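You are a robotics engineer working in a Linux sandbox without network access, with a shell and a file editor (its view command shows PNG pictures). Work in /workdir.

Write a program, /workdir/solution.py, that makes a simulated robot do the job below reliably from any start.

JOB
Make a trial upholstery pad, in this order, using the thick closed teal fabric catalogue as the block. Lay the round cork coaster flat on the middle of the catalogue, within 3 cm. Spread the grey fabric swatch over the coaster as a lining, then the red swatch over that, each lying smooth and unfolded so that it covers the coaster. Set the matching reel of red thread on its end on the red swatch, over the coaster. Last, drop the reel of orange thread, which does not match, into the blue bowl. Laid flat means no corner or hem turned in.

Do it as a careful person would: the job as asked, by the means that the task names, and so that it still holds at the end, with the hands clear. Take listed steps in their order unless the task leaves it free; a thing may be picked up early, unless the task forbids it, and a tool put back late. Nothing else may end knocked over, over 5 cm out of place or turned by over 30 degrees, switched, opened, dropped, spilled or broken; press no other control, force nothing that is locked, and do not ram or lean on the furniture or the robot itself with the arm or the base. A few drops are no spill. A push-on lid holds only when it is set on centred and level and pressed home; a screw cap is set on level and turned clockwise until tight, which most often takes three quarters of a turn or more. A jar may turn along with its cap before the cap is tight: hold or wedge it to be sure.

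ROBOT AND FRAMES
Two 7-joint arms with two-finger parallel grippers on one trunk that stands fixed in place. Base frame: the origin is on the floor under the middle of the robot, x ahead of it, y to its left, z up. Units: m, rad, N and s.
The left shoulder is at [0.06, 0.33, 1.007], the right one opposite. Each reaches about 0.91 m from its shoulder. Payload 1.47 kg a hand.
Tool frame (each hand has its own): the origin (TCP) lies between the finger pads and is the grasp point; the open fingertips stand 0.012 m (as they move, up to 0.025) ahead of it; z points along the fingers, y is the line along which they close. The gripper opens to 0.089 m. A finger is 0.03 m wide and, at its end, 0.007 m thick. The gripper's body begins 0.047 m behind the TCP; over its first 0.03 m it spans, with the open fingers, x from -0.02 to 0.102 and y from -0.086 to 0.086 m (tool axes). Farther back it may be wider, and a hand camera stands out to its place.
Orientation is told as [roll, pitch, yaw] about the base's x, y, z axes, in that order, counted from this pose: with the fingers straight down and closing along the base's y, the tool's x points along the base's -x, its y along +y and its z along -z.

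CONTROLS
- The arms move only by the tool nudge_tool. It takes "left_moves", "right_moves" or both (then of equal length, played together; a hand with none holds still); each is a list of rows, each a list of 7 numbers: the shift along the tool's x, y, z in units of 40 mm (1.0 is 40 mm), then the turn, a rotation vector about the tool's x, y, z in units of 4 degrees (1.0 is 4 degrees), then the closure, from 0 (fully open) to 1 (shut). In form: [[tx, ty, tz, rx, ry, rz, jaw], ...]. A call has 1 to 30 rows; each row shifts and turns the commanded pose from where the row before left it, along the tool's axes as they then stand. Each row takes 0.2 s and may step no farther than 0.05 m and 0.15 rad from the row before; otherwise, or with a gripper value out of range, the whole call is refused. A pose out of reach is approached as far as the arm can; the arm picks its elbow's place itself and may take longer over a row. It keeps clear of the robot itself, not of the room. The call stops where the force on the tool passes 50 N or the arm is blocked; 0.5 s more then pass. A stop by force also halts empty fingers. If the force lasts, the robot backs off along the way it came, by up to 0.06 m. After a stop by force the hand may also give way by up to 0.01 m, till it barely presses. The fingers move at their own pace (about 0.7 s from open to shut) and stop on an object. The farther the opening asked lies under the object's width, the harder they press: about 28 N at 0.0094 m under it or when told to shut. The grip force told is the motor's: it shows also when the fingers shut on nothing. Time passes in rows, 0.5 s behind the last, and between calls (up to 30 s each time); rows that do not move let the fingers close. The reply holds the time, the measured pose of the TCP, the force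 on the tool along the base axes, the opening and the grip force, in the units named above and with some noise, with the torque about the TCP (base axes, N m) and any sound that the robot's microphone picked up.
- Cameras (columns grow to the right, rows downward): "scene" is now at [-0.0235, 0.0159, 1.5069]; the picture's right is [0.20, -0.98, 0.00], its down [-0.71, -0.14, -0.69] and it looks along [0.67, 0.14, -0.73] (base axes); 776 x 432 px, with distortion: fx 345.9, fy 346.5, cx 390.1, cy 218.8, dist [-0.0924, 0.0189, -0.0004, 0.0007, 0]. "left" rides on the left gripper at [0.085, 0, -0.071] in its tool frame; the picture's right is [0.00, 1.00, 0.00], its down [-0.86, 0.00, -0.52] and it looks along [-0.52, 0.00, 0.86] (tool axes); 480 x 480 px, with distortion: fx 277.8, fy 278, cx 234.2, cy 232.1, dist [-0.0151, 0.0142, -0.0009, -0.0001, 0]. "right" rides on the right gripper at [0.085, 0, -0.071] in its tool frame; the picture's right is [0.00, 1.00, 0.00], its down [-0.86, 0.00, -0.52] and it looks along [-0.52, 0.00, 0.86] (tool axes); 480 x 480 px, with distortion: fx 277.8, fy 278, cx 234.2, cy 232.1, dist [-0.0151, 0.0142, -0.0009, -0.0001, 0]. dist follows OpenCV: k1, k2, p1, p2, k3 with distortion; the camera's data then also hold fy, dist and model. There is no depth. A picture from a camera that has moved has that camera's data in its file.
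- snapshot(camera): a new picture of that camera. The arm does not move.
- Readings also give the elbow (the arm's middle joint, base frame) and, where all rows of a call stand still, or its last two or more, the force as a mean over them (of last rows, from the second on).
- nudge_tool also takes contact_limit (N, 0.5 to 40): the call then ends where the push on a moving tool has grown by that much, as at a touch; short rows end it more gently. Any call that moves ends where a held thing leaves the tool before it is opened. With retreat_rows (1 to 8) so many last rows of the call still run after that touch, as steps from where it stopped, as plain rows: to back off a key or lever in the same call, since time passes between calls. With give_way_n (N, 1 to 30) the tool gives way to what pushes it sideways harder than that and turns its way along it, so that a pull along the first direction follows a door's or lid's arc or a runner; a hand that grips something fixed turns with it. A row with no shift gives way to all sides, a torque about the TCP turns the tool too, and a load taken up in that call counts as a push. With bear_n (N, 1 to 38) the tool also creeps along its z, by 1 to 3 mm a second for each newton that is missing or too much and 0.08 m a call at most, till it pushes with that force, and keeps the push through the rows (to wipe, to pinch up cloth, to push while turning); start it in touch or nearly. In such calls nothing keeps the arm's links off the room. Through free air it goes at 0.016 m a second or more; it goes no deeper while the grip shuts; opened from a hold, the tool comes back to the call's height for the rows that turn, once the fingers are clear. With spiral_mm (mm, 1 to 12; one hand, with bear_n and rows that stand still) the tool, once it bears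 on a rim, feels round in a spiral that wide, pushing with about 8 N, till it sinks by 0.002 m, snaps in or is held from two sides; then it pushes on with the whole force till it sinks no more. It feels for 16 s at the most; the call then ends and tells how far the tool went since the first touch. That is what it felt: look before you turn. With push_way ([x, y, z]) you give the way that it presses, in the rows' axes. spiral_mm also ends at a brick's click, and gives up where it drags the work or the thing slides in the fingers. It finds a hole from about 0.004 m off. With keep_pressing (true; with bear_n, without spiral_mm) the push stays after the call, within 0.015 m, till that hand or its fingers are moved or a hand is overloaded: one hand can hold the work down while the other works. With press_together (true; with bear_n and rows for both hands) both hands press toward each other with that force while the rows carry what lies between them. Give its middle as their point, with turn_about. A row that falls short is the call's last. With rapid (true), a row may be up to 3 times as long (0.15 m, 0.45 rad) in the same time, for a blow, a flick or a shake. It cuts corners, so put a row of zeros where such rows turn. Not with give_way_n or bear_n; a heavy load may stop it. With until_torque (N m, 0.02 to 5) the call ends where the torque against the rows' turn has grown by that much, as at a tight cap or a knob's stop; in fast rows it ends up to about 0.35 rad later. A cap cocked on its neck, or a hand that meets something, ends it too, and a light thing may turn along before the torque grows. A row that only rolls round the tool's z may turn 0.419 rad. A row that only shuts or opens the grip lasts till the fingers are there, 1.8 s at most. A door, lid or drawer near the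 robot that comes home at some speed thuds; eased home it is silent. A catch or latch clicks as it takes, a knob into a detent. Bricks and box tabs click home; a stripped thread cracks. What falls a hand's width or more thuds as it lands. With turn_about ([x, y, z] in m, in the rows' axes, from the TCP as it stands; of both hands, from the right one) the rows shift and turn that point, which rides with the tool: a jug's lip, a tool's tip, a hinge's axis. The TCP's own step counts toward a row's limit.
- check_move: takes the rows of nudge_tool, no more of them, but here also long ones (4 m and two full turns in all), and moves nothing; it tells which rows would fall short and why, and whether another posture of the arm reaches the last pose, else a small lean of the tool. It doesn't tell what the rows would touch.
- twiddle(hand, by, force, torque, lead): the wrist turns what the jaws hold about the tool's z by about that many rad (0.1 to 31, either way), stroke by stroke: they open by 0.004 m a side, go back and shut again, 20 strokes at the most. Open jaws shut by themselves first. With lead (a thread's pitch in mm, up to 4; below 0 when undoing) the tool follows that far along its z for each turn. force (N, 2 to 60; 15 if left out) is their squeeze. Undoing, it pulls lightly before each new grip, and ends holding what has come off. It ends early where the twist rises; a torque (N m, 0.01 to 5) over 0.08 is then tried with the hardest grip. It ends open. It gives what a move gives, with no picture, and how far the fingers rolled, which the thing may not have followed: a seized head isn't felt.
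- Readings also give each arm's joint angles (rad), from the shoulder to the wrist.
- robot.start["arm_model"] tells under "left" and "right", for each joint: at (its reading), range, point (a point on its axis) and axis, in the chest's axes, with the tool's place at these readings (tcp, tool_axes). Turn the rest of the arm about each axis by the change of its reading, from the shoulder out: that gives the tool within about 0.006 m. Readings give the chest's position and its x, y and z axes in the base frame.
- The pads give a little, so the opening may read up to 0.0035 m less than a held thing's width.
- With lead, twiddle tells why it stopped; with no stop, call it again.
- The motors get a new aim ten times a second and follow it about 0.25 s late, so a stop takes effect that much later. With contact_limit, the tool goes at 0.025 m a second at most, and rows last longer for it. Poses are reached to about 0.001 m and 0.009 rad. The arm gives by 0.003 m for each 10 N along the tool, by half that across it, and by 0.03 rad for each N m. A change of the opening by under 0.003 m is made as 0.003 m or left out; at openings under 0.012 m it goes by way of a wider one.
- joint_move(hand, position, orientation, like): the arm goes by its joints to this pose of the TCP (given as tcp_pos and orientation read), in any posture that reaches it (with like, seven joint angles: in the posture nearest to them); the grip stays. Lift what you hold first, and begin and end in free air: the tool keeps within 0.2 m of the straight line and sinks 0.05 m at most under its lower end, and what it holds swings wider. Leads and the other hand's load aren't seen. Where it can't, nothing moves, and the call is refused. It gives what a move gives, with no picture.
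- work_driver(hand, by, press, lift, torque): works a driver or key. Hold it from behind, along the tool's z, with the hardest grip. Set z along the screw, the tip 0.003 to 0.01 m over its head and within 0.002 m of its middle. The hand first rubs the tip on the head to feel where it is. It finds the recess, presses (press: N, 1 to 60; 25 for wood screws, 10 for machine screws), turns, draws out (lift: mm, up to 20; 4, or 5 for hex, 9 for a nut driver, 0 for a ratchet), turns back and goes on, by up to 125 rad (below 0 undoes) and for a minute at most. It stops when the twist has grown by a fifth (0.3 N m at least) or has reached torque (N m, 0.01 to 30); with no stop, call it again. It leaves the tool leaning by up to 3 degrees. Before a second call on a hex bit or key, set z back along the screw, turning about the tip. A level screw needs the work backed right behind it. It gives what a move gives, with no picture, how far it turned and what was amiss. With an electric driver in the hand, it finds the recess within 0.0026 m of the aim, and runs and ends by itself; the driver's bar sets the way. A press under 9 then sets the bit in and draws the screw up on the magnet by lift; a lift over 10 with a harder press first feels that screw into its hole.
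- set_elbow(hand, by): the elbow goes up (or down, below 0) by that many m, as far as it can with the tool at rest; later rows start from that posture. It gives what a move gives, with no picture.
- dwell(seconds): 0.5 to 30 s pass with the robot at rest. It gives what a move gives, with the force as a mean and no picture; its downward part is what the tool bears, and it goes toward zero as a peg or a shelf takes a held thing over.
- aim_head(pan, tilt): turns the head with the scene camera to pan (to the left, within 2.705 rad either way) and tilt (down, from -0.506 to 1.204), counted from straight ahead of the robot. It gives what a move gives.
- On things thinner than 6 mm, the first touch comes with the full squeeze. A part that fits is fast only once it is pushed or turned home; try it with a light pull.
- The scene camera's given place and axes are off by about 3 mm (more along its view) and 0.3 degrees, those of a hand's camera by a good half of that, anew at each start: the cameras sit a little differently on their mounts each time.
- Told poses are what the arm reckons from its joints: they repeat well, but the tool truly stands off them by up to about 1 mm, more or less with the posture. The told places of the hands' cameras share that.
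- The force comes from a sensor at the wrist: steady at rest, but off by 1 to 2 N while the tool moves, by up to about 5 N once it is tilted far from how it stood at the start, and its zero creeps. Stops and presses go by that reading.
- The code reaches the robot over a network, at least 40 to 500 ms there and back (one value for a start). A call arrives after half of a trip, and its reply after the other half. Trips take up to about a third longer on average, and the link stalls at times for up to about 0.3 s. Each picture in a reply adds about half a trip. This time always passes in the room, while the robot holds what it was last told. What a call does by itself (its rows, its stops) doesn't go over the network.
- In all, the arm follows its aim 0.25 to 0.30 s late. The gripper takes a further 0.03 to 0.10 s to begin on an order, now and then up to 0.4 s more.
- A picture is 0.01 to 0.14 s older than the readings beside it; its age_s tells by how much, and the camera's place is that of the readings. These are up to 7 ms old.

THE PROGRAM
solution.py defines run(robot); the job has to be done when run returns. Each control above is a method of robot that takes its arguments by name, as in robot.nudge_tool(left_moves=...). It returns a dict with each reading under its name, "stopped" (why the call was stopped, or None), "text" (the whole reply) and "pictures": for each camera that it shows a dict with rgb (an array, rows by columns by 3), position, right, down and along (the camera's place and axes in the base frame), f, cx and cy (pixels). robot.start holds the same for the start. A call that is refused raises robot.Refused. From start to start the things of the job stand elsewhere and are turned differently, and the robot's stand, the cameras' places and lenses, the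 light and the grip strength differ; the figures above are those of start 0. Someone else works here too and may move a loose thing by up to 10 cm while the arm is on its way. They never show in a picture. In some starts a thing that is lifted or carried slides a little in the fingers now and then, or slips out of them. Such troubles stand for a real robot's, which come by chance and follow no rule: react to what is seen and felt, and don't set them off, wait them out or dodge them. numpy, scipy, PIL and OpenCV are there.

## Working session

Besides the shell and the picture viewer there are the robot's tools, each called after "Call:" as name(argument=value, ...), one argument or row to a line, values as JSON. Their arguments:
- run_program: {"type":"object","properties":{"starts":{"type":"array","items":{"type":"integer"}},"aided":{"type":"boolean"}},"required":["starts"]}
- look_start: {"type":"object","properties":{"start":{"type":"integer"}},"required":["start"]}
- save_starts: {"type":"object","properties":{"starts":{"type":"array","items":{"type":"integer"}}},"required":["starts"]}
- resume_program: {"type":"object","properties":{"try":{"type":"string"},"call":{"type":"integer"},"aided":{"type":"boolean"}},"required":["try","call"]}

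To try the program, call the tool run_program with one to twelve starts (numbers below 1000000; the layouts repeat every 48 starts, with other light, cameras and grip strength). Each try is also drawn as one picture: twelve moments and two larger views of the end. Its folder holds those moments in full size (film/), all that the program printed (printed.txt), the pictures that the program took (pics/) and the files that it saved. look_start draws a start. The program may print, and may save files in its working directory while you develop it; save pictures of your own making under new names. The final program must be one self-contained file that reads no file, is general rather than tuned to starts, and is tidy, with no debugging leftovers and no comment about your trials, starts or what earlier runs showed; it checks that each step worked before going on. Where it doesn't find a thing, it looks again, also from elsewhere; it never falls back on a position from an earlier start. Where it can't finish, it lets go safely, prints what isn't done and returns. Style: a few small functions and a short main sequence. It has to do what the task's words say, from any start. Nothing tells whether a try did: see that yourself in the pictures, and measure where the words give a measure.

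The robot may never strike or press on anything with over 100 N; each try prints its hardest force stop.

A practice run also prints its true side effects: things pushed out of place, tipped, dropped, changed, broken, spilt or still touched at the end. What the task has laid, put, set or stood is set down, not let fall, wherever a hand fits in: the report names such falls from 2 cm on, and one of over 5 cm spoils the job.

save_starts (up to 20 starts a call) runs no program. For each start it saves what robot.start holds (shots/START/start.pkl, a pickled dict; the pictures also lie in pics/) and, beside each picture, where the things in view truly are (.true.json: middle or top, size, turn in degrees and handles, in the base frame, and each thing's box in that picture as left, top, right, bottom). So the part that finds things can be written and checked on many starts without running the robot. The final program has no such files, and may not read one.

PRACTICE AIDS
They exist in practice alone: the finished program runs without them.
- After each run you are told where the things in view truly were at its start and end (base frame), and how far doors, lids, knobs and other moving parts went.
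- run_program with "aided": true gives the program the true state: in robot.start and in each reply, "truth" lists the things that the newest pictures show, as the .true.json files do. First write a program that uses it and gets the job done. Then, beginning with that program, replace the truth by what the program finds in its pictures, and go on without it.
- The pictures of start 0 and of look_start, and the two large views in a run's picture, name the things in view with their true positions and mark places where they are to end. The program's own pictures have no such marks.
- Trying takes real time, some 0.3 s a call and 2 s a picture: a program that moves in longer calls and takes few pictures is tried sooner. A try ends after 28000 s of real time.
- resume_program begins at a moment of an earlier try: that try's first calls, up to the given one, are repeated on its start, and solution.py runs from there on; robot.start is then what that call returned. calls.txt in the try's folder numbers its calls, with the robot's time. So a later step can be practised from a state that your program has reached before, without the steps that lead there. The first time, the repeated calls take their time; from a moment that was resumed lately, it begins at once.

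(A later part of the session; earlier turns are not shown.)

View /workdir/view/t.jpg

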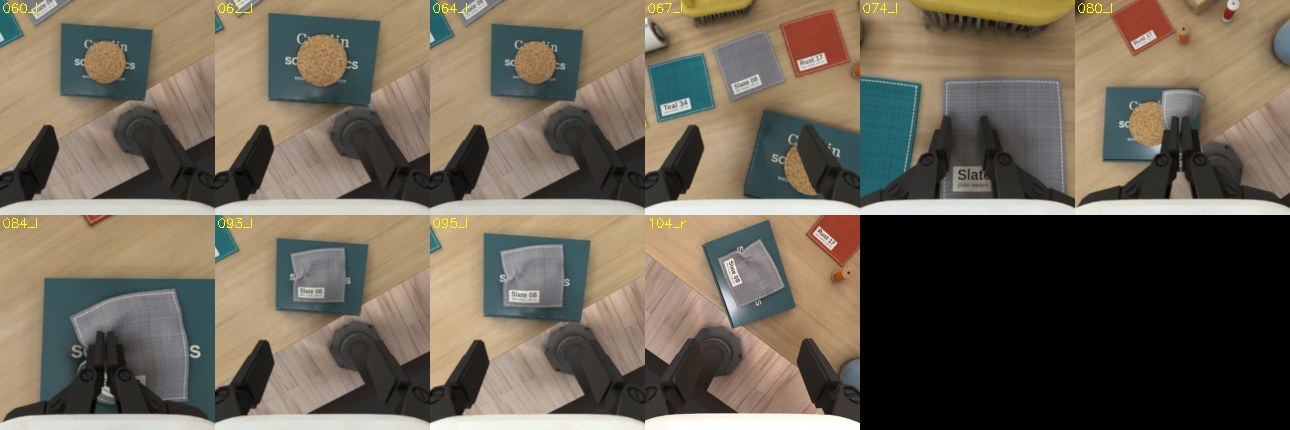

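Call:
run_program(
  starts=[216,217,218,219,220,221,222,223,224,225,226,227],
)

```text
start 216: the program ran to its end; ended at 388 s after 203 calls; force stops 0; side effects: none; picture: runs/055_start216/film.png
truly, at the start (base frame, m): coaster middle [0.498, 0.349, 0.753], turned -76.0 degrees; fabric catalogue middle [0.486, -0.081, 0.764], turned -93.0 degrees; fabric swatch middle [0.746, 0.039, 0.751], its own corners [[0.679, 0.103, 0.751], [0.683, -0.026, 0.751], [0.812, -0.024, 0.751], [0.808, 0.105, 0.751]], 100% lying open; coaster top [0.498, 0.349, 0.756], turned -76.0 degrees; fabric swatch middle [0.746, -0.121, 0.751], its own corners [[0.684, -0.053, 0.752], [0.678, -0.182, 0.751], [0.807, -0.189, 0.751], [0.813, -0.06, 0.751]], 100% lying open; thread spool middle [0.561, -0.369, 0.771], turned -107.0 degrees; thread spool middle [0.416, -0.383, 0.771], turned 13.0 degrees; slop bowl middle [0.463, -0.558, 0.793], turned 136.0 degrees; fabric catalogue cover middle [0.49, -0.081, 0.776], turned to -0.0 degrees (shut 0.0, open 178.0); fabric swatch middle [0.746, 0.199, 0.751], its own corners [[0.686, 0.27, 0.751], [0.676, 0.14, 0.751], [0.805, 0.129, 0.751], [0.815, 0.258, 0.752]], 100% lying open; spare sofa leg middle [0.75, -0.31, 0.879], turned -86.0 degrees
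truly, at the end (base frame, m): coaster middle [0.487, -0.077, 0.781], turned -64.0 degrees; fabric catalogue middle [0.486, -0.081, 0.764], turned -93.0 degrees; fabric swatch middle [0.484, -0.081, 0.783], its own corners [[0.412, -0.024, 0.779], [0.428, -0.152, 0.779], [0.554, -0.138, 0.779], [0.54, -0.01, 0.779]], 100% lying open; coaster top [0.487, -0.077, 0.784], turned -64.0 degrees; fabric swatch middle [0.496, -0.081, 0.785], its own corners [[0.415, -0.037, 0.781], [0.456, -0.159, 0.78], [0.572, -0.127, 0.779], [0.539, -0.002, 0.78]], 100% lying open; thread spool middle [0.49, -0.075, 0.808], turned -67.0 degrees; thread spool middle [0.463, -0.558, 0.777], turned 43.0 degrees; slop bowl middle [0.463, -0.558, 0.793], turned 136.0 degrees
truly, parts that move: fabric catalogue cover turns from 0 (shut) to 178 (open) degrees: -0 at the start, -0 to -0 on the way, -0 at the end; sewing drawer slides from 0 (shut) to 320 (open) mm: 0 at the start, 0 to 0 on the way, 0 at the end; sticky lint roll turns from 0 (shut) to 360 (open) degrees: -0 at the start, -0 to -0 on the way, -0 at the end; dial turns from 0 (shut) to 355 (open) degrees: 0 at the start, 0 to 0 on the way, 0 at the end; linen drawer slides from 0 (shut) to 320 (open) mm: 0 at the start, 0 to 0 on the way, 0 at the end

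start 217: the program ran to its end; ended at 382 s after 212 calls; force stops 0; side effects: none; picture: runs/055_start217/film.png
truly, at the start (base frame, m): coaster middle [0.504, 0.419, 0.753], turned -159.0 degrees; fabric catalogue middle [0.504, 0.053, 0.764], turned -176.0 degrees; fabric swatch middle [0.746, 0.139, 0.751], its own corners [[0.679, 0.203, 0.751], [0.683, 0.074, 0.751], [0.812, 0.076, 0.751], [0.808, 0.205, 0.751]], 100% lying open; coaster top [0.504, 0.419, 0.756], turned -159.0 degrees; fabric swatch middle [0.746, -0.021, 0.751], its own corners [[0.684, 0.047, 0.752], [0.678, -0.082, 0.751], [0.807, -0.089, 0.751], [0.813, 0.04, 0.751]], 100% lying open; thread spool middle [0.409, -0.237, 0.771], turned 72.0 degrees; thread spool middle [0.579, -0.118, 0.771], turned -35.0 degrees; slop bowl middle [0.452, -0.388, 0.793], turned -14.0 degrees; fabric catalogue cover middle [0.504, 0.05, 0.776], turned to -0.0 degrees (shut 0.0, open 178.0)
truly, at the end (base frame, m): fabric catalogue middle [0.504, 0.053, 0.764], turned -176.0 degrees; fabric swatch middle [0.509, 0.057, 0.783], its own corners [[0.437, 0.113, 0.779], [0.454, -0.015, 0.779], [0.582, 0.002, 0.779], [0.562, 0.13, 0.779]], 100% lying open; coaster top [0.507, 0.056, 0.784], turned -118.0 degrees; fabric swatch middle [0.507, 0.059, 0.785], its own corners [[0.43, 0.108, 0.78], [0.461, -0.018, 0.781], [0.585, 0.012, 0.78], [0.551, 0.136, 0.779]], 100% lying open; thread spool middle [0.504, 0.053, 0.808], turned -145.0 degrees; thread spool middle [0.451, -0.39, 0.777], turned -85.0 degrees; slop bowl middle [0.452, -0.388, 0.793], turned -14.0 degrees
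truly, parts that move: fabric catalogue cover turns from 0 (shut) to 178 (open) degrees: -0 at the start, -0 to -0 on the way, -0 at the end; sewing drawer slides from 0 (shut) to 320 (open) mm: 0 at the start, 0 to 0 on the way, 0 at the end; sticky lint roll turns from 0 (shut) to 360 (open) degrees: -0 at the start, -0 to -0 on the way, -0 at the end; dial turns from 0 (shut) to 355 (open) degrees: 0 at the start, 0 to 0 on the way, 0 at the end; linen drawer slides from 0 (shut) to 320 (open) mm: 0 at the start, 0 to 0 on the way, 0 at the end

start 218: the program ran to its end; ended at 371 s after 184 calls; force stops 0; side effects: none; picture: runs/055_start218/film.png
truly, at the start (base frame, m): coaster middle [0.568, 0.347, 0.753], turned 118.0 degrees; fabric catalogue middle [0.538, 0.074, 0.764], turned 177.0 degrees; fabric swatch middle [0.796, 0.089, 0.751], its own corners [[0.729, 0.153, 0.751], [0.733, 0.024, 0.751], [0.862, 0.026, 0.751], [0.858, 0.155, 0.751]], 100% lying open; coaster top [0.568, 0.347, 0.756], turned 118.0 degrees; fabric swatch middle [0.796, -0.071, 0.751], its own corners [[0.734, -0.003, 0.752], [0.728, -0.132, 0.751], [0.857, -0.139, 0.751], [0.863, -0.01, 0.751]], 100% lying open; thread spool middle [0.641, -0.126, 0.771], turned 144.0 degrees; thread spool middle [0.584, -0.209, 0.771], turned -145.0 degrees; slop bowl middle [0.584, -0.496, 0.793], turned -134.0 degrees; fabric catalogue cover middle [0.538, 0.071, 0.776], turned to -0.0 degrees (shut 0.0, open 178.0)
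truly, at the end (base frame, m): fabric catalogue middle [0.538, 0.074, 0.764], turned 177.0 degrees; fabric swatch middle [0.538, 0.074, 0.783], its own corners [[0.495, 0.154, 0.779], [0.459, 0.03, 0.779], [0.582, -0.006, 0.779], [0.613, 0.12, 0.779]], 100% lying open; coaster top [0.538, 0.074, 0.784], turned 138.0 degrees; fabric swatch middle [0.544, 0.072, 0.786], its own corners [[0.48, 0.007, 0.779], [0.609, 0.012, 0.779], [0.608, 0.134, 0.779], [0.481, 0.135, 0.779]], 100% lying open; thread spool middle [0.538, 0.075, 0.808], turned 175.0 degrees; thread spool middle [0.589, -0.499, 0.77], turned -117.0 degrees; slop bowl middle [0.584, -0.496, 0.793], turned -134.0 degrees
truly, parts that move: fabric catalogue cover turns from 0 (shut) to 178 (open) degrees: -0 at the start, -0 to -0 on the way, -0 at the end; sewing drawer slides from 0 (shut) to 320 (open) mm: 0 at the start, 0 to 0 on the way, 0 at the end; sticky lint roll turns from 0 (shut) to 360 (open) degrees: -0 at the start, -0 to -0 on the way, -0 at the end; dial turns from 0 (shut) to 355 (open) degrees: 0 at the start, 0 to 0 on the way, 0 at the end; linen drawer slides from 0 (shut) to 320 (open) mm: 0 at the start, 0 to 0 on the way, 0 at the end

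start 219: the program ran to its end; ended at 310 s after 161 calls; force stops 0; side effects: none; picture: runs/055_start219/film.png
truly, at the start (base frame, m): coaster middle [0.631, 0.316, 0.753], turned -122.0 degrees; fabric catalogue middle [0.546, 0.03, 0.764], turned 31.0 degrees; fabric swatch middle [0.796, 0.089, 0.751], its own corners [[0.729, 0.153, 0.751], [0.733, 0.024, 0.751], [0.862, 0.026, 0.751], [0.858, 0.155, 0.751]], 100% lying open; coaster top [0.631, 0.316, 0.756], turned -122.0 degrees; fabric swatch middle [0.796, -0.071, 0.751], its own corners [[0.734, -0.002, 0.752], [0.728, -0.132, 0.751], [0.857, -0.139, 0.751], [0.863, -0.009, 0.751]], 100% lying open; thread spool middle [0.475, -0.248, 0.771], turned -154.0 degrees; thread spool middle [0.62, -0.33, 0.771], turned -24.0 degrees; slop bowl middle [0.567, -0.474, 0.793], turned 125.0 degrees; fabric catalogue cover middle [0.544, 0.033, 0.776], turned to -0.0 degrees (shut 0.0, open 178.0)
truly, at the end (base frame, m): fabric catalogue middle [0.546, 0.03, 0.764], turned 31.0 degrees; fabric swatch middle [0.549, 0.034, 0.783], its own corners [[0.596, 0.112, 0.779], [0.471, 0.079, 0.779], [0.504, -0.045, 0.779], [0.628, -0.009, 0.779]], 100% lying open; coaster top [0.548, 0.032, 0.784], turned -98.0 degrees; fabric swatch middle [0.554, 0.033, 0.785], its own corners [[0.469, 0.068, 0.781], [0.521, -0.05, 0.781], [0.636, -0.002, 0.779], [0.588, 0.117, 0.78]], 100% lying open; thread spool middle [0.549, 0.034, 0.808], turned -129.0 degrees; thread spool middle [0.569, -0.47, 0.777], turned -5.0 degrees; slop bowl middle [0.567, -0.474, 0.793], turned 125.0 degrees
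truly, parts that move: fabric catalogue cover turns from 0 (shut) to 178 (open) degrees: -0 at the start, -0 to -0 on the way, -0 at the end; sewing drawer slides from 0 (shut) to 320 (open) mm: 0 at the start, 0 to 0 on the way, 0 at the end; sticky lint roll turns from 0 (shut) to 360 (open) degrees: -0 at the start, -0 to -0 on the way, -0 at the end; dial turns from 0 (shut) to 355 (open) degrees: 0 at the start, 0 to 0 on the way, 0 at the end; linen drawer slides from 0 (shut) to 320 (open) mm: 0 at the start, 0 to 0 on the way, 0 at the end

start 220: the program ran to its end; ended at 324 s after 182 calls; force stops 0; side effects: none; picture: runs/055_start220/film.png
truly, at the start (base frame, m): coaster middle [0.661, 0.385, 0.753], turned 10.0 degrees; fabric catalogue middle [0.574, 0.146, 0.764], turned -126.0 degrees; fabric swatch middle [0.796, 0.039, 0.751], its own corners [[0.729, 0.103, 0.751], [0.733, -0.026, 0.751], [0.862, -0.024, 0.751], [0.858, 0.105, 0.751]], 100% lying open; coaster top [0.661, 0.385, 0.756], turned 10.0 degrees; fabric swatch middle [0.796, -0.121, 0.751], its own corners [[0.734, -0.053, 0.752], [0.728, -0.182, 0.751], [0.857, -0.189, 0.751], [0.863, -0.06, 0.751]], 100% lying open; thread spool middle [0.463, -0.383, 0.771], turned -70.0 degrees; thread spool middle [0.496, -0.227, 0.771], turned 119.0 degrees; slop bowl middle [0.622, -0.251, 0.793], turned 35.0 degrees; fabric catalogue cover middle [0.577, 0.144, 0.776], turned to -0.0 degrees (shut 0.0, open 178.0); spare sofa leg middle [0.8, -0.31, 0.879], turned -86.0 degrees
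truly, at the end (base frame, m): fabric catalogue middle [0.574, 0.146, 0.764], turned -126.0 degrees; fabric swatch middle [0.577, 0.143, 0.783], its own corners [[0.57, 0.234, 0.779], [0.488, 0.135, 0.779], [0.586, 0.053, 0.779], [0.666, 0.155, 0.779]], 100% lying open; coaster top [0.574, 0.145, 0.784], turned 33.0 degrees; fabric swatch middle [0.573, 0.149, 0.785], its own corners [[0.485, 0.122, 0.78], [0.6, 0.063, 0.78], [0.659, 0.177, 0.779], [0.543, 0.232, 0.779]], 100% lying open; thread spool middle [0.575, 0.15, 0.808], turned -2.0 degrees; thread spool middle [0.623, -0.25, 0.777], turned 111.0 degrees; slop bowl middle [0.622, -0.251, 0.793], turned 35.0 degrees
truly, parts that move: fabric catalogue cover turns from 0 (shut) to 178 (open) degrees: -0 at the start, -0 to -0 on the way, -0 at the end; sewing drawer slides from 0 (shut) to 320 (open) mm: 0 at the start, 0 to 0 on the way, 0 at the end; sticky lint roll turns from 0 (shut) to 360 (open) degrees: -0 at the start, -0 to -0 on the way, -0 at the end; dial turns from 0 (shut) to 355 (open) degrees: 0 at the start, 0 to 0 on the way, 0 at the end; linen drawer slides from 0 (shut) to 320 (open) mm: 0 at the start, 0 to 0 on the way, 0 at the end

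start 221: the program ran to its end; ended at 284 s after 154 calls; force stops 0; side effects: none; picture: runs/055_start221/film.png
truly, at the start (base frame, m): coaster middle [0.634, 0.163, 0.753], turned 176.0 degrees; fabric catalogue middle [0.554, -0.077, 0.764], turned -165.0 degrees; fabric swatch middle [0.796, 0.039, 0.751], its own corners [[0.729, 0.103, 0.751], [0.733, -0.026, 0.751], [0.862, -0.024, 0.751], [0.858, 0.105, 0.751]], 100% lying open; coaster top [0.634, 0.163, 0.756], turned 176.0 degrees; fabric swatch middle [0.796, -0.121, 0.751], its own corners [[0.734, -0.053, 0.752], [0.728, -0.182, 0.751], [0.857, -0.189, 0.751], [0.863, -0.06, 0.751]], 100% lying open; thread spool middle [0.564, -0.24, 0.771], turned 28.0 degrees; thread spool middle [0.65, -0.301, 0.771], turned 136.0 degrees; slop bowl middle [0.514, -0.62, 0.793], turned -13.0 degrees; fabric catalogue cover middle [0.555, -0.08, 0.776], turned to -0.0 degrees (shut 0.0, open 178.0)
truly, at the end (base frame, m): coaster middle [0.554, -0.077, 0.781], turned -157.0 degrees; fabric catalogue middle [0.554, -0.077, 0.764], turned -165.0 degrees; fabric swatch middle [0.55, -0.079, 0.783], its own corners [[0.591, 0.002, 0.779], [0.468, -0.04, 0.779], [0.511, -0.162, 0.779], [0.632, -0.115, 0.779]], 100% lying open; coaster top [0.554, -0.077, 0.784], turned -157.0 degrees; fabric swatch middle [0.557, -0.081, 0.785], its own corners [[0.478, -0.033, 0.781], [0.511, -0.158, 0.781], [0.631, -0.13, 0.779], [0.603, -0.005, 0.779]], 100% lying open; thread spool middle [0.555, -0.078, 0.808], turned 46.0 degrees; thread spool middle [0.513, -0.62, 0.777], turned 123.0 degrees; slop bowl middle [0.514, -0.62, 0.793], turned -13.0 degrees
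truly, parts that move: fabric catalogue cover turns from 0 (shut) to 178 (open) degrees: -0 at the start, -0 to -0 on the way, -0 at the end; sewing drawer slides from 0 (shut) to 320 (open) mm: 0 at the start, 0 to 0 on the way, 0 at the end; sticky lint roll turns from 0 (shut) to 360 (open) degrees: -0 at the start, -0 to -0 on the way, -0 at the end; dial turns from 0 (shut) to 355 (open) degrees: 0 at the start, 0 to 0 on the way, 0 at the end; linen drawer slides from 0 (shut) to 320 (open) mm: 0 at the start, 0 to 0 on the way, 0 at the end; iron heat dial turns from 0 (shut) to 270 (open) degrees: 0 at the start, 0 to 0 on the way, 0 at the end

start 222: the program ran to its end; ended at 283 s after 162 calls; force stops 0; side effects: none; picture: runs/055_start222/film.png
truly, at the start (base frame, m): coaster middle [0.462, 0.446, 0.753], turned -168.0 degrees; fabric catalogue middle [0.578, 0.021, 0.764], turned -91.0 degrees; fabric swatch middle [0.746, 0.139, 0.751], its own corners [[0.679, 0.203, 0.751], [0.683, 0.074, 0.751], [0.812, 0.076, 0.751], [0.808, 0.205, 0.751]], 100% lying open; coaster top [0.462, 0.446, 0.756], turned -168.0 degrees; fabric swatch middle [0.746, -0.021, 0.751], its own corners [[0.684, 0.047, 0.752], [0.678, -0.082, 0.751], [0.807, -0.089, 0.751], [0.813, 0.04, 0.751]], 100% lying open; thread spool middle [0.558, -0.228, 0.771], turned -67.0 degrees; thread spool middle [0.407, -0.056, 0.771], turned 120.0 degrees; slop bowl middle [0.569, -0.442, 0.793], turned 79.0 degrees; fabric catalogue cover middle [0.581, 0.021, 0.776], turned to -0.0 degrees (shut 0.0, open 178.0)
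truly, at the end (base frame, m): fabric catalogue middle [0.578, 0.021, 0.764], turned -91.0 degrees; fabric swatch middle [0.581, 0.021, 0.783], its own corners [[0.524, 0.093, 0.779], [0.51, -0.035, 0.779], [0.638, -0.05, 0.779], [0.649, 0.079, 0.779]], 100% lying open; coaster top [0.579, 0.019, 0.784], turned -137.0 degrees; fabric swatch middle [0.573, 0.023, 0.785], its own corners [[0.517, 0.095, 0.78], [0.502, -0.033, 0.78], [0.63, -0.048, 0.781], [0.641, 0.08, 0.781]], 100% lying open; thread spool middle [0.573, 0.023, 0.808], turned -45.0 degrees; thread spool middle [0.57, -0.438, 0.777], turned 69.0 degrees; slop bowl middle [0.569, -0.442, 0.793], turned 79.0 degrees
truly, parts that move: fabric catalogue cover turns from 0 (shut) to 178 (open) degrees: -0 at the start, -0 to -0 on the way, -0 at the end; sewing drawer slides from 0 (shut) to 320 (open) mm: 0 at the start, 0 to 0 on the way, 0 at the end; sticky lint roll turns from 0 (shut) to 360 (open) degrees: -0 at the start, -0 to -0 on the way, -0 at the end; dial turns from 0 (shut) to 355 (open) degrees: 0 at the start, 0 to 0 on the way, 0 at the end; linen drawer slides from 0 (shut) to 320 (open) mm: 0 at the start, 0 to 0 on the way, 0 at the end; iron heat dial turns from 0 (shut) to 270 (open) degrees: 0 at the start, 0 to 0 on the way, 0 at the end

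start 223: the program ran to its end; ended at 302 s after 163 calls; force stops 0; side effects: none; picture: runs/055_start223/film.png
truly, at the start (base frame, m): coaster middle [0.611, 0.249, 0.753], turned -14.0 degrees; fabric catalogue middle [0.58, 0.041, 0.764], turned -74.0 degrees; fabric swatch middle [0.796, 0.089, 0.751], its own corners [[0.729, 0.153, 0.751], [0.733, 0.024, 0.751], [0.862, 0.026, 0.751], [0.858, 0.155, 0.751]], 100% lying open; coaster top [0.611, 0.249, 0.756], turned -14.0 degrees; fabric swatch middle [0.796, -0.071, 0.751], its own corners [[0.734, -0.003, 0.752], [0.728, -0.132, 0.751], [0.857, -0.139, 0.751], [0.863, -0.01, 0.751]], 100% lying open; thread spool middle [0.483, -0.275, 0.771], turned -178.0 degrees; thread spool middle [0.591, -0.292, 0.771], turned -53.0 degrees; slop bowl middle [0.527, -0.473, 0.793], turned 140.0 degrees; fabric catalogue cover middle [0.583, 0.042, 0.776], turned to -0.0 degrees (shut 0.0, open 178.0); spare sofa leg middle [0.8, -0.26, 0.879], turned -86.0 degrees
truly, at the end (base frame, m): fabric catalogue middle [0.58, 0.041, 0.764], turned -74.0 degrees; fabric swatch middle [0.586, 0.035, 0.783], its own corners [[0.636, 0.111, 0.779], [0.51, 0.083, 0.779], [0.538, -0.042, 0.779], [0.663, -0.011, 0.779]], 100% lying open; coaster top [0.58, 0.039, 0.784], turned 20.0 degrees; fabric swatch middle [0.582, 0.041, 0.785], its own corners [[0.495, 0.071, 0.779], [0.554, -0.043, 0.78], [0.666, 0.009, 0.78], [0.612, 0.126, 0.779]], 100% lying open; thread spool middle [0.581, 0.041, 0.808], turned -152.0 degrees; thread spool middle [0.527, -0.473, 0.777], turned -75.0 degrees; slop bowl middle [0.527, -0.473, 0.793], turned 140.0 degrees
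truly, parts that move: fabric catalogue cover turns from 0 (shut) to 178 (open) degrees: -0 at the start, -0 to -0 on the way, -0 at the end; sewing drawer slides from 0 (shut) to 320 (open) mm: 0 at the start, 0 to 0 on the way, 0 at the end; sticky lint roll turns from 0 (shut) to 360 (open) degrees: -0 at the start, -0 to -0 on the way, -0 at the end; dial turns from 0 (shut) to 355 (open) degrees: 0 at the start, 0 to 0 on the way, 0 at the end; linen drawer slides from 0 (shut) to 320 (open) mm: 0 at the start, 0 to 0 on the way, 0 at the end

start 224: the program ran to its end; ended at 308 s after 173 calls; force stops 0; side effects: none; picture: runs/055_start224/film.png
truly, at the start (base frame, m): coaster middle [0.612, 0.442, 0.753], turned -15.0 degrees; fabric catalogue middle [0.548, 0.061, 0.764], turned -78.0 degrees; fabric swatch middle [0.796, 0.089, 0.751], its own corners [[0.729, 0.153, 0.751], [0.733, 0.024, 0.751], [0.862, 0.026, 0.751], [0.858, 0.155, 0.751]], 100% lying open; coaster top [0.612, 0.442, 0.756], turned -15.0 degrees; fabric swatch middle [0.796, -0.071, 0.751], its own corners [[0.734, -0.003, 0.752], [0.728, -0.132, 0.751], [0.857, -0.139, 0.751], [0.863, -0.01, 0.751]], 100% lying open; thread spool middle [0.497, -0.121, 0.771], turned 20.0 degrees; thread spool middle [0.604, -0.219, 0.771], turned -20.0 degrees; slop bowl middle [0.593, -0.523, 0.793], turned 166.0 degrees; fabric catalogue cover middle [0.551, 0.061, 0.776], turned to -0.0 degrees (shut 0.0, open 178.0)
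truly, at the end (base frame, m): fabric catalogue middle [0.548, 0.061, 0.764], turned -78.0 degrees; fabric swatch middle [0.552, 0.061, 0.783], its own corners [[0.472, 0.106, 0.779], [0.508, -0.018, 0.779], [0.632, 0.017, 0.779], [0.593, 0.14, 0.779]], 100% lying open; coaster top [0.551, 0.061, 0.784], turned 14.0 degrees; fabric swatch middle [0.552, 0.06, 0.785], its own corners [[0.466, 0.092, 0.78], [0.522, -0.024, 0.78], [0.634, 0.024, 0.78], [0.584, 0.143, 0.779]], 100% lying open; thread spool middle [0.551, 0.063, 0.808], turned 34.0 degrees; thread spool middle [0.595, -0.521, 0.777], turned -46.0 degrees; slop bowl middle [0.593, -0.523, 0.793], turned 166.0 degrees
truly, parts that move: fabric catalogue cover turns from 0 (shut) to 178 (open) degrees: -0 at the start, -0 to -0 on the way, -0 at the end; sewing drawer slides from 0 (shut) to 320 (open) mm: 0 at the start, 0 to 0 on the way, 0 at the end; sticky lint roll turns from 0 (shut) to 360 (open) degrees: -0 at the start, -0 to -0 on the way, -0 at the end; dial turns from 0 (shut) to 355 (open) degrees: 0 at the start, 0 to 0 on the way, 0 at the end; linen drawer slides from 0 (shut) to 320 (open) mm: 0 at the start, 0 to 0 on the way, 0 at the end; iron heat dial turns from 0 (shut) to 270 (open) degrees: 0 at the start, 0 to 0 on the way, 0 at the end

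start 225: the program ran to its end; ended at 385 s after 178 calls; force stops 0; side effects: none; picture: runs/055_start225/film.png
truly, at the start (base frame, m): coaster middle [0.63, 0.405, 0.753], turned -122.0 degrees; fabric catalogue middle [0.545, 0.043, 0.764], turned -152.0 degrees; fabric swatch middle [0.796, 0.089, 0.751], its own corners [[0.729, 0.153, 0.751], [0.733, 0.024, 0.751], [0.862, 0.026, 0.751], [0.858, 0.155, 0.751]], 100% lying open; coaster top [0.63, 0.405, 0.756], turned -122.0 degrees; fabric swatch middle [0.796, -0.071, 0.751], its own corners [[0.734, -0.003, 0.752], [0.728, -0.132, 0.751], [0.857, -0.139, 0.751], [0.863, -0.01, 0.751]], 100% lying open; thread spool middle [0.478, -0.122, 0.771], turned -57.0 degrees; thread spool middle [0.614, -0.15, 0.771], turned -77.0 degrees; slop bowl middle [0.553, -0.564, 0.793], turned -124.0 degrees
truly, at the end (base frame, m): fabric catalogue middle [0.545, 0.043, 0.764], turned -152.0 degrees; fabric swatch middle [0.55, 0.041, 0.783], its own corners [[0.582, 0.126, 0.779], [0.465, 0.071, 0.779], [0.521, -0.045, 0.779], [0.635, 0.016, 0.779]], 100% lying open; coaster top [0.547, 0.043, 0.784], turned -100.0 degrees; fabric swatch middle [0.55, 0.041, 0.785], its own corners [[0.459, 0.052, 0.779], [0.541, -0.048, 0.779], [0.639, 0.027, 0.78], [0.561, 0.13, 0.779]], 100% lying open; thread spool middle [0.551, 0.044, 0.808], turned 18.0 degrees; thread spool middle [0.554, -0.565, 0.777], turned -128.0 degrees; slop bowl middle [0.553, -0.564, 0.793], turned -124.0 degrees
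truly, parts that move: fabric catalogue cover turns from 0 (shut) to 178 (open) degrees: -0 at the start, -0 to -0 on the way, -0 at the end; sewing drawer slides from 0 (shut) to 320 (open) mm: 0 at the start, 0 to 0 on the way, 0 at the end; sticky lint roll turns from 0 (shut) to 360 (open) degrees: -0 at the start, -0 to -0 on the way, -0 at the end; dial turns from 0 (shut) to 355 (open) degrees: 0 at the start, 0 to 0 on the way, 0 at the end; linen drawer slides from 0 (shut) to 320 (open) mm: 0 at the start, 0 to 0 on the way, 0 at the end; iron heat dial turns from 0 (shut) to 270 (open) degrees: 0 at the start, 0 to 0 on the way, 0 at the end

start 226: the program ran to its end; ended at 321 s after 177 calls; force stops 0; side effects: none; picture: runs/055_start226/film.png
truly, at the start (base frame, m): coaster middle [0.517, 0.38, 0.753], turned 85.0 degrees; fabric catalogue middle [0.587, -0.053, 0.764], turned -159.0 degrees; fabric swatch middle [0.796, 0.039, 0.751], its own corners [[0.729, 0.103, 0.751], [0.733, -0.026, 0.751], [0.862, -0.024, 0.751], [0.858, 0.105, 0.751]], 100% lying open; coaster top [0.517, 0.38, 0.756], turned 85.0 degrees; fabric swatch middle [0.796, -0.121, 0.751], its own corners [[0.734, -0.053, 0.752], [0.728, -0.182, 0.751], [0.857, -0.189, 0.751], [0.863, -0.06, 0.751]], 100% lying open; thread spool middle [0.689, -0.359, 0.771], turned -135.0 degrees; thread spool middle [0.561, -0.388, 0.771], turned 176.0 degrees; slop bowl middle [0.58, -0.581, 0.793], turned 174.0 degrees
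truly, at the end (base frame, m): fabric catalogue middle [0.587, -0.053, 0.764], turned -159.0 degrees; fabric swatch middle [0.588, -0.061, 0.783], its own corners [[0.63, 0.019, 0.779], [0.507, -0.021, 0.779], [0.549, -0.143, 0.779], [0.67, -0.098, 0.779]], 100% lying open; coaster top [0.588, -0.054, 0.784], turned 116.0 degrees; fabric swatch middle [0.588, -0.052, 0.785], its own corners [[0.498, -0.033, 0.78], [0.572, -0.139, 0.781], [0.674, -0.075, 0.779], [0.607, 0.035, 0.779]], 100% lying open; thread spool middle [0.586, -0.051, 0.808], turned -111.0 degrees; thread spool middle [0.578, -0.583, 0.777], turned 167.0 degrees; slop bowl middle [0.58, -0.581, 0.793], turned 174.0 degrees
truly, parts that move: fabric catalogue cover turns from 0 (shut) to 178 (open) degrees: -0 at the start, -0 to -0 on the way, -0 at the end; sewing drawer slides from 0 (shut) to 320 (open) mm: 0 at the start, 0 to 0 on the way, 0 at the end; sticky lint roll turns from 0 (shut) to 360 (open) degrees: -0 at the start, -0 to -0 on the way, -0 at the end; dial turns from 0 (shut) to 355 (open) degrees: 0 at the start, 0 to 0 on the way, 0 at the end; linen drawer slides from 0 (shut) to 320 (open) mm: 0 at the start, 0 to 0 on the way, 0 at the end; iron heat dial turns from 0 (shut) to 270 (open) degrees: 0 at the start, 0 to 0 on the way, 0 at the end

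start 227: the program ran to its end; ended at 625 s after 309 calls; force stops 0; side effects: none; picture: runs/055_start227/film.png
truly, at the start (base frame, m): coaster middle [0.652, 0.364, 0.753], turned -45.0 degrees; fabric catalogue middle [0.617, -0.039, 0.764], turned -88.0 degrees; fabric swatch middle [0.796, 0.089, 0.751], its own corners [[0.729, 0.153, 0.751], [0.733, 0.024, 0.751], [0.862, 0.026, 0.751], [0.858, 0.155, 0.751]], 100% lying open; coaster top [0.652, 0.364, 0.756], turned -45.0 degrees; fabric swatch middle [0.796, -0.071, 0.751], its own corners [[0.734, -0.003, 0.752], [0.728, -0.132, 0.751], [0.857, -0.139, 0.751], [0.863, -0.01, 0.751]], 100% lying open; thread spool middle [0.509, -0.239, 0.771], turned -77.0 degrees; thread spool middle [0.687, -0.186, 0.771], turned -9.0 degrees; slop bowl middle [0.574, -0.454, 0.793], turned -9.0 degrees; fabric catalogue cover middle [0.621, -0.039, 0.776], turned to -0.0 degrees (shut 0.0, open 178.0)
truly, at the end (base frame, m): fabric catalogue middle [0.618, -0.039, 0.764], turned -88.0 degrees; fabric swatch middle [0.615, -0.039, 0.783], its own corners [[0.557, 0.032, 0.779], [0.546, -0.097, 0.779], [0.674, -0.108, 0.779], [0.682, 0.02, 0.779]], 100% lying open; coaster top [0.62, -0.042, 0.784], turned -10.0 degrees; fabric swatch middle [0.622, -0.042, 0.788], its own corners [[0.559, 0.017, 0.782], [0.561, -0.103, 0.78], [0.683, -0.101, 0.78], [0.682, 0.02, 0.781]], 93% lying open; thread spool middle [0.619, -0.038, 0.808], turned -60.0 degrees; thread spool middle [0.575, -0.454, 0.777], turned 47.0 degrees; slop bowl middle [0.574, -0.454, 0.793], turned -9.0 degrees
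truly, parts that move: fabric catalogue cover turns from 0 (shut) to 178 (open) degrees: -0 at the start, -0 to -0 on the way, -0 at the end; sewing drawer slides from 0 (shut) to 320 (open) mm: 0 at the start, 0 to 0 on the way, 0 at the end; sticky lint roll turns from 0 (shut) to 360 (open) degrees: -0 at the start, -0 to -0 on the way, -0 at the end; dial turns from 0 (shut) to 355 (open) degrees: 0 at the start, 0 to 0 on the way, 0 at the end; linen drawer slides from 0 (shut) to 320 (open) mm: 0 at the start, 0 to 0 on the way, 0 at the end
```

```bash
cd /workdir && md5sum solution.py && ls && python3 tools/pads.py 055 && ls -d runs/* 2>/dev/null | tail -5
```

```text
ec3a06c94fbeaf0958a6695d5c24dba7  solution.py
build.sh
dev
pics
runs
shots
solution.py
src
start0
tools
view
runs/055_start223
runs/055_start224
runs/055_start225
runs/055_start226
runs/055_start227
```

View /workdir/view/t.jpg

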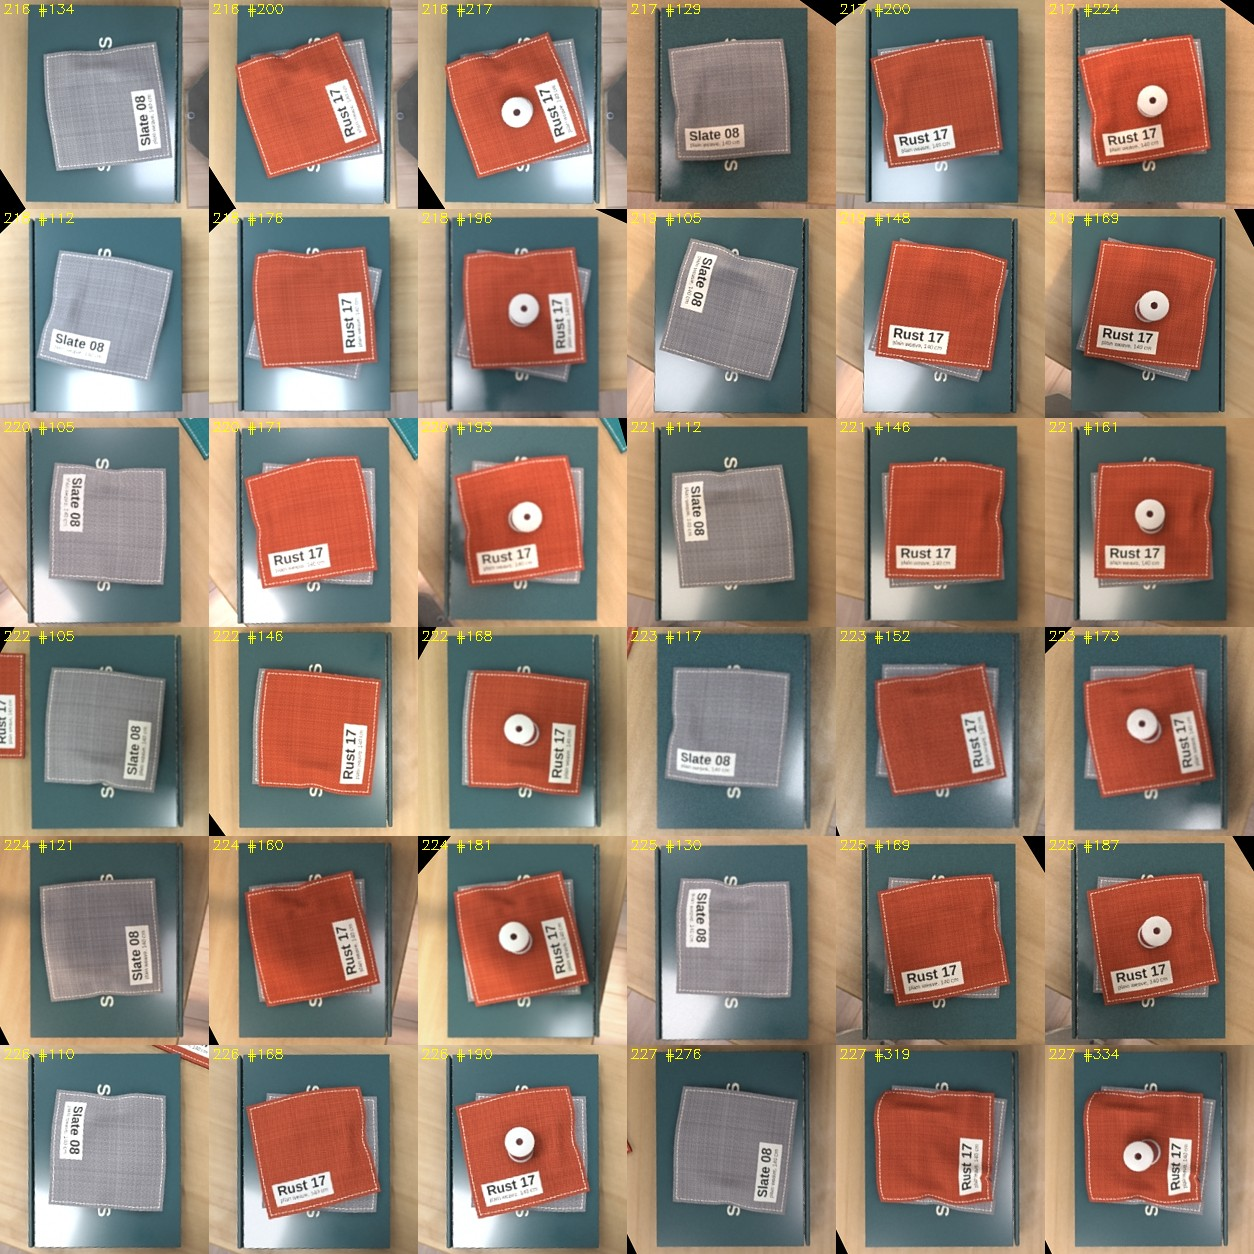

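```bash
cd /workdir && ls runs/055_start227 runs/055_start227/pics | head -150; cat runs/055_start227/printed.txt; cat tools/strip.py; cat tools/pads.py
```

```text
runs/055_start227:
calls.txt
film
film.png
pics
printed.txt
solution.py

runs/055_start227/pics:
000_left.json
000_left.png
000_right.json
000_right.png
000_scene.json
000_scene.png
006_scene.json
006_scene.png
010_left.json
010_left.png
013_left.json
013_left.png
015_left.json
015_left.png
017_left.json
017_left.png
020_left.json
020_left.png
025_left.json
025_left.png
032_left.json
032_left.png
034_left.json
034_left.png
046_left.json
046_left.png
059_left.json
059_left.png
061_left.json
061_left.png
064_left.json
064_left.png
066_left.json
066_left.png
077_left.json
077_left.png
082_left.json
082_left.png
086_left.json
086_left.png
098_left.json
098_left.png
100_left.json
100_left.png
108_right.json
108_right.png
110_right.json
110_right.png
122_right.json
122_right.png
127_right.json
127_right.png
130_right.json
130_right.png
143_right.json
143_right.png
145_right.json
145_right.png
148_right.json
148_right.png
150_right.json
150_right.png
155_right.json
155_right.png
159_right.json
159_right.png
163_right.json
163_right.png
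167_right.json
167_right.png
181_left.json
181_left.png
183_left.json
183_left.png
209_right.json
209_right.png
211_right.json
211_right.png
213_right.json
213_right.png
215_right.json
215_right.png
217_right.json
217_right.png
222_right.json
222_right.png
226_right.json
226_right.png
230_right.json
230_right.png
234_right.json
234_right.png
247_left.json
247_left.png
249_left.json
249_left.png
272_right.json
272_right.png
274_right.json
274_right.png
276_right.json
276_right.png
278_right.json
278_right.png
290_right.json
290_right.png
293_right.json
293_right.png
298_right.json
298_right.png
310_left.json
310_left.png
312_left.json
312_left.png
319_right.json
319_right.png
321_right.json
321_right.png
327_right.json
327_right.png
334_right.json
334_right.png
336_right.json
336_right.png
338_right.json
338_right.png
344_right.json
344_right.png
353_right.json
353_right.png
"""strip.py RUN from to [cols] [size]: the program's own pictures in order"""
import sys,glob,os,cv2,numpy as np
r,a,b=sys.argv[1],int(sys.argv[2]),int(sys.argv[3]); cols=int(sys.argv[4]) if len(sys.argv)>4 else 8; sz=int(sys.argv[5]) if len(sys.argv)>5 else 165
T=[]
for f in sorted(glob.glob(f'/workdir/runs/{r}/pics/*.png')):
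    n=int(os.path.basename(f)[:3])
    if a<=n<=b:
        im=cv2.resize(cv2.imread(f),(sz,sz),interpolation=cv2.INTER_AREA); cv2.putText(im,os.path.basename(f)[:5],(2,12),0,0.42,(0,255,255),1); T.append(im)
while len(T)%cols: T.append(np.zeros((sz,sz,3),np.uint8))
cv2.imwrite(sys.argv[6] if len(sys.argv)>6 else '/workdir/view/t.jpg',np.vstack([np.hstack(T[i:i+cols]) for i in range(0,len(T),cols)]),[1,88])
"""pads.py RUNPREFIX: top-down crops of the pad (last lining, last red swatch, red reel) and of the bowl from a run's own pictures"""
import sys,json,os; sys.path.insert(0,'/workdir/tools')
from lib import *
import cv2
tiles=[]
for r in runs(*sys.argv[1:]):
    best={}
    for f in sorted(glob.glob(f'/workdir/runs/{r}/pics/*.json')):
        if 'scene' in f or os.path.basename(f).startswith('000'): continue
        p=json.load(open(f)); 
        if not os.path.exists(f[:-5]+'.png'): continue
        p={k:(np.array(v) if isinstance(v,list) else v) for k,v in p.items()}; p['rgb']=cv2.imread(f[:-5]+'.png')[...,::-1]
        if p['position'][2]<0.98: continue
        v=S.View(p,0.0888); eye=p['position']; d=p['along']*np.cos(0.27)-p['down']*np.sin(0.27)
        spot=eye+d*(0.75-eye[2])/d[2]
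        n=int(os.path.basename(f)[:3])
        b=v.find(S.CATALOGUE,spot,0.06)
        if not b: continue
        mid=S.at_height(b.at,0.783)
        g,red,w=v.share('grey',mid,0.045),v.share('red',mid,0.045),v.find(S.RED_END,S.at_height(mid,0.786),0.02)
        kind='reel' if w else 'red' if red>0.5 else 'grey' if g>0.5 else None
        if not kind: continue
        x,y=S.grid(0.115,0.115/104); c,s=np.cos(b.turn),np.sin(b.turn)
        px=v.pixels(mid+np.dstack([-(x*c-y*s),-(x*s+y*c),0*x]))
        im=cv2.remap(np.ascontiguousarray(p['rgb'][...,::-1]),px,None,cv2.INTER_CUBIC)
        cv2.putText(im,f"{r[-3:]} #{n}",(3,13),0,0.45,(0,255,255),1)
        best[kind]=im
    tiles+=[best.get(k,np.zeros((209,209,3),np.uint8)) for k in ('grey','red','reel')]
while len(tiles)%6: tiles.append(np.zeros((209,209,3),np.uint8))
cv2.imwrite('/workdir/view/t.jpg',np.vstack([np.hstack(tiles[i:i+6]) for i in range(0,len(tiles),6)]),[1,90])
```

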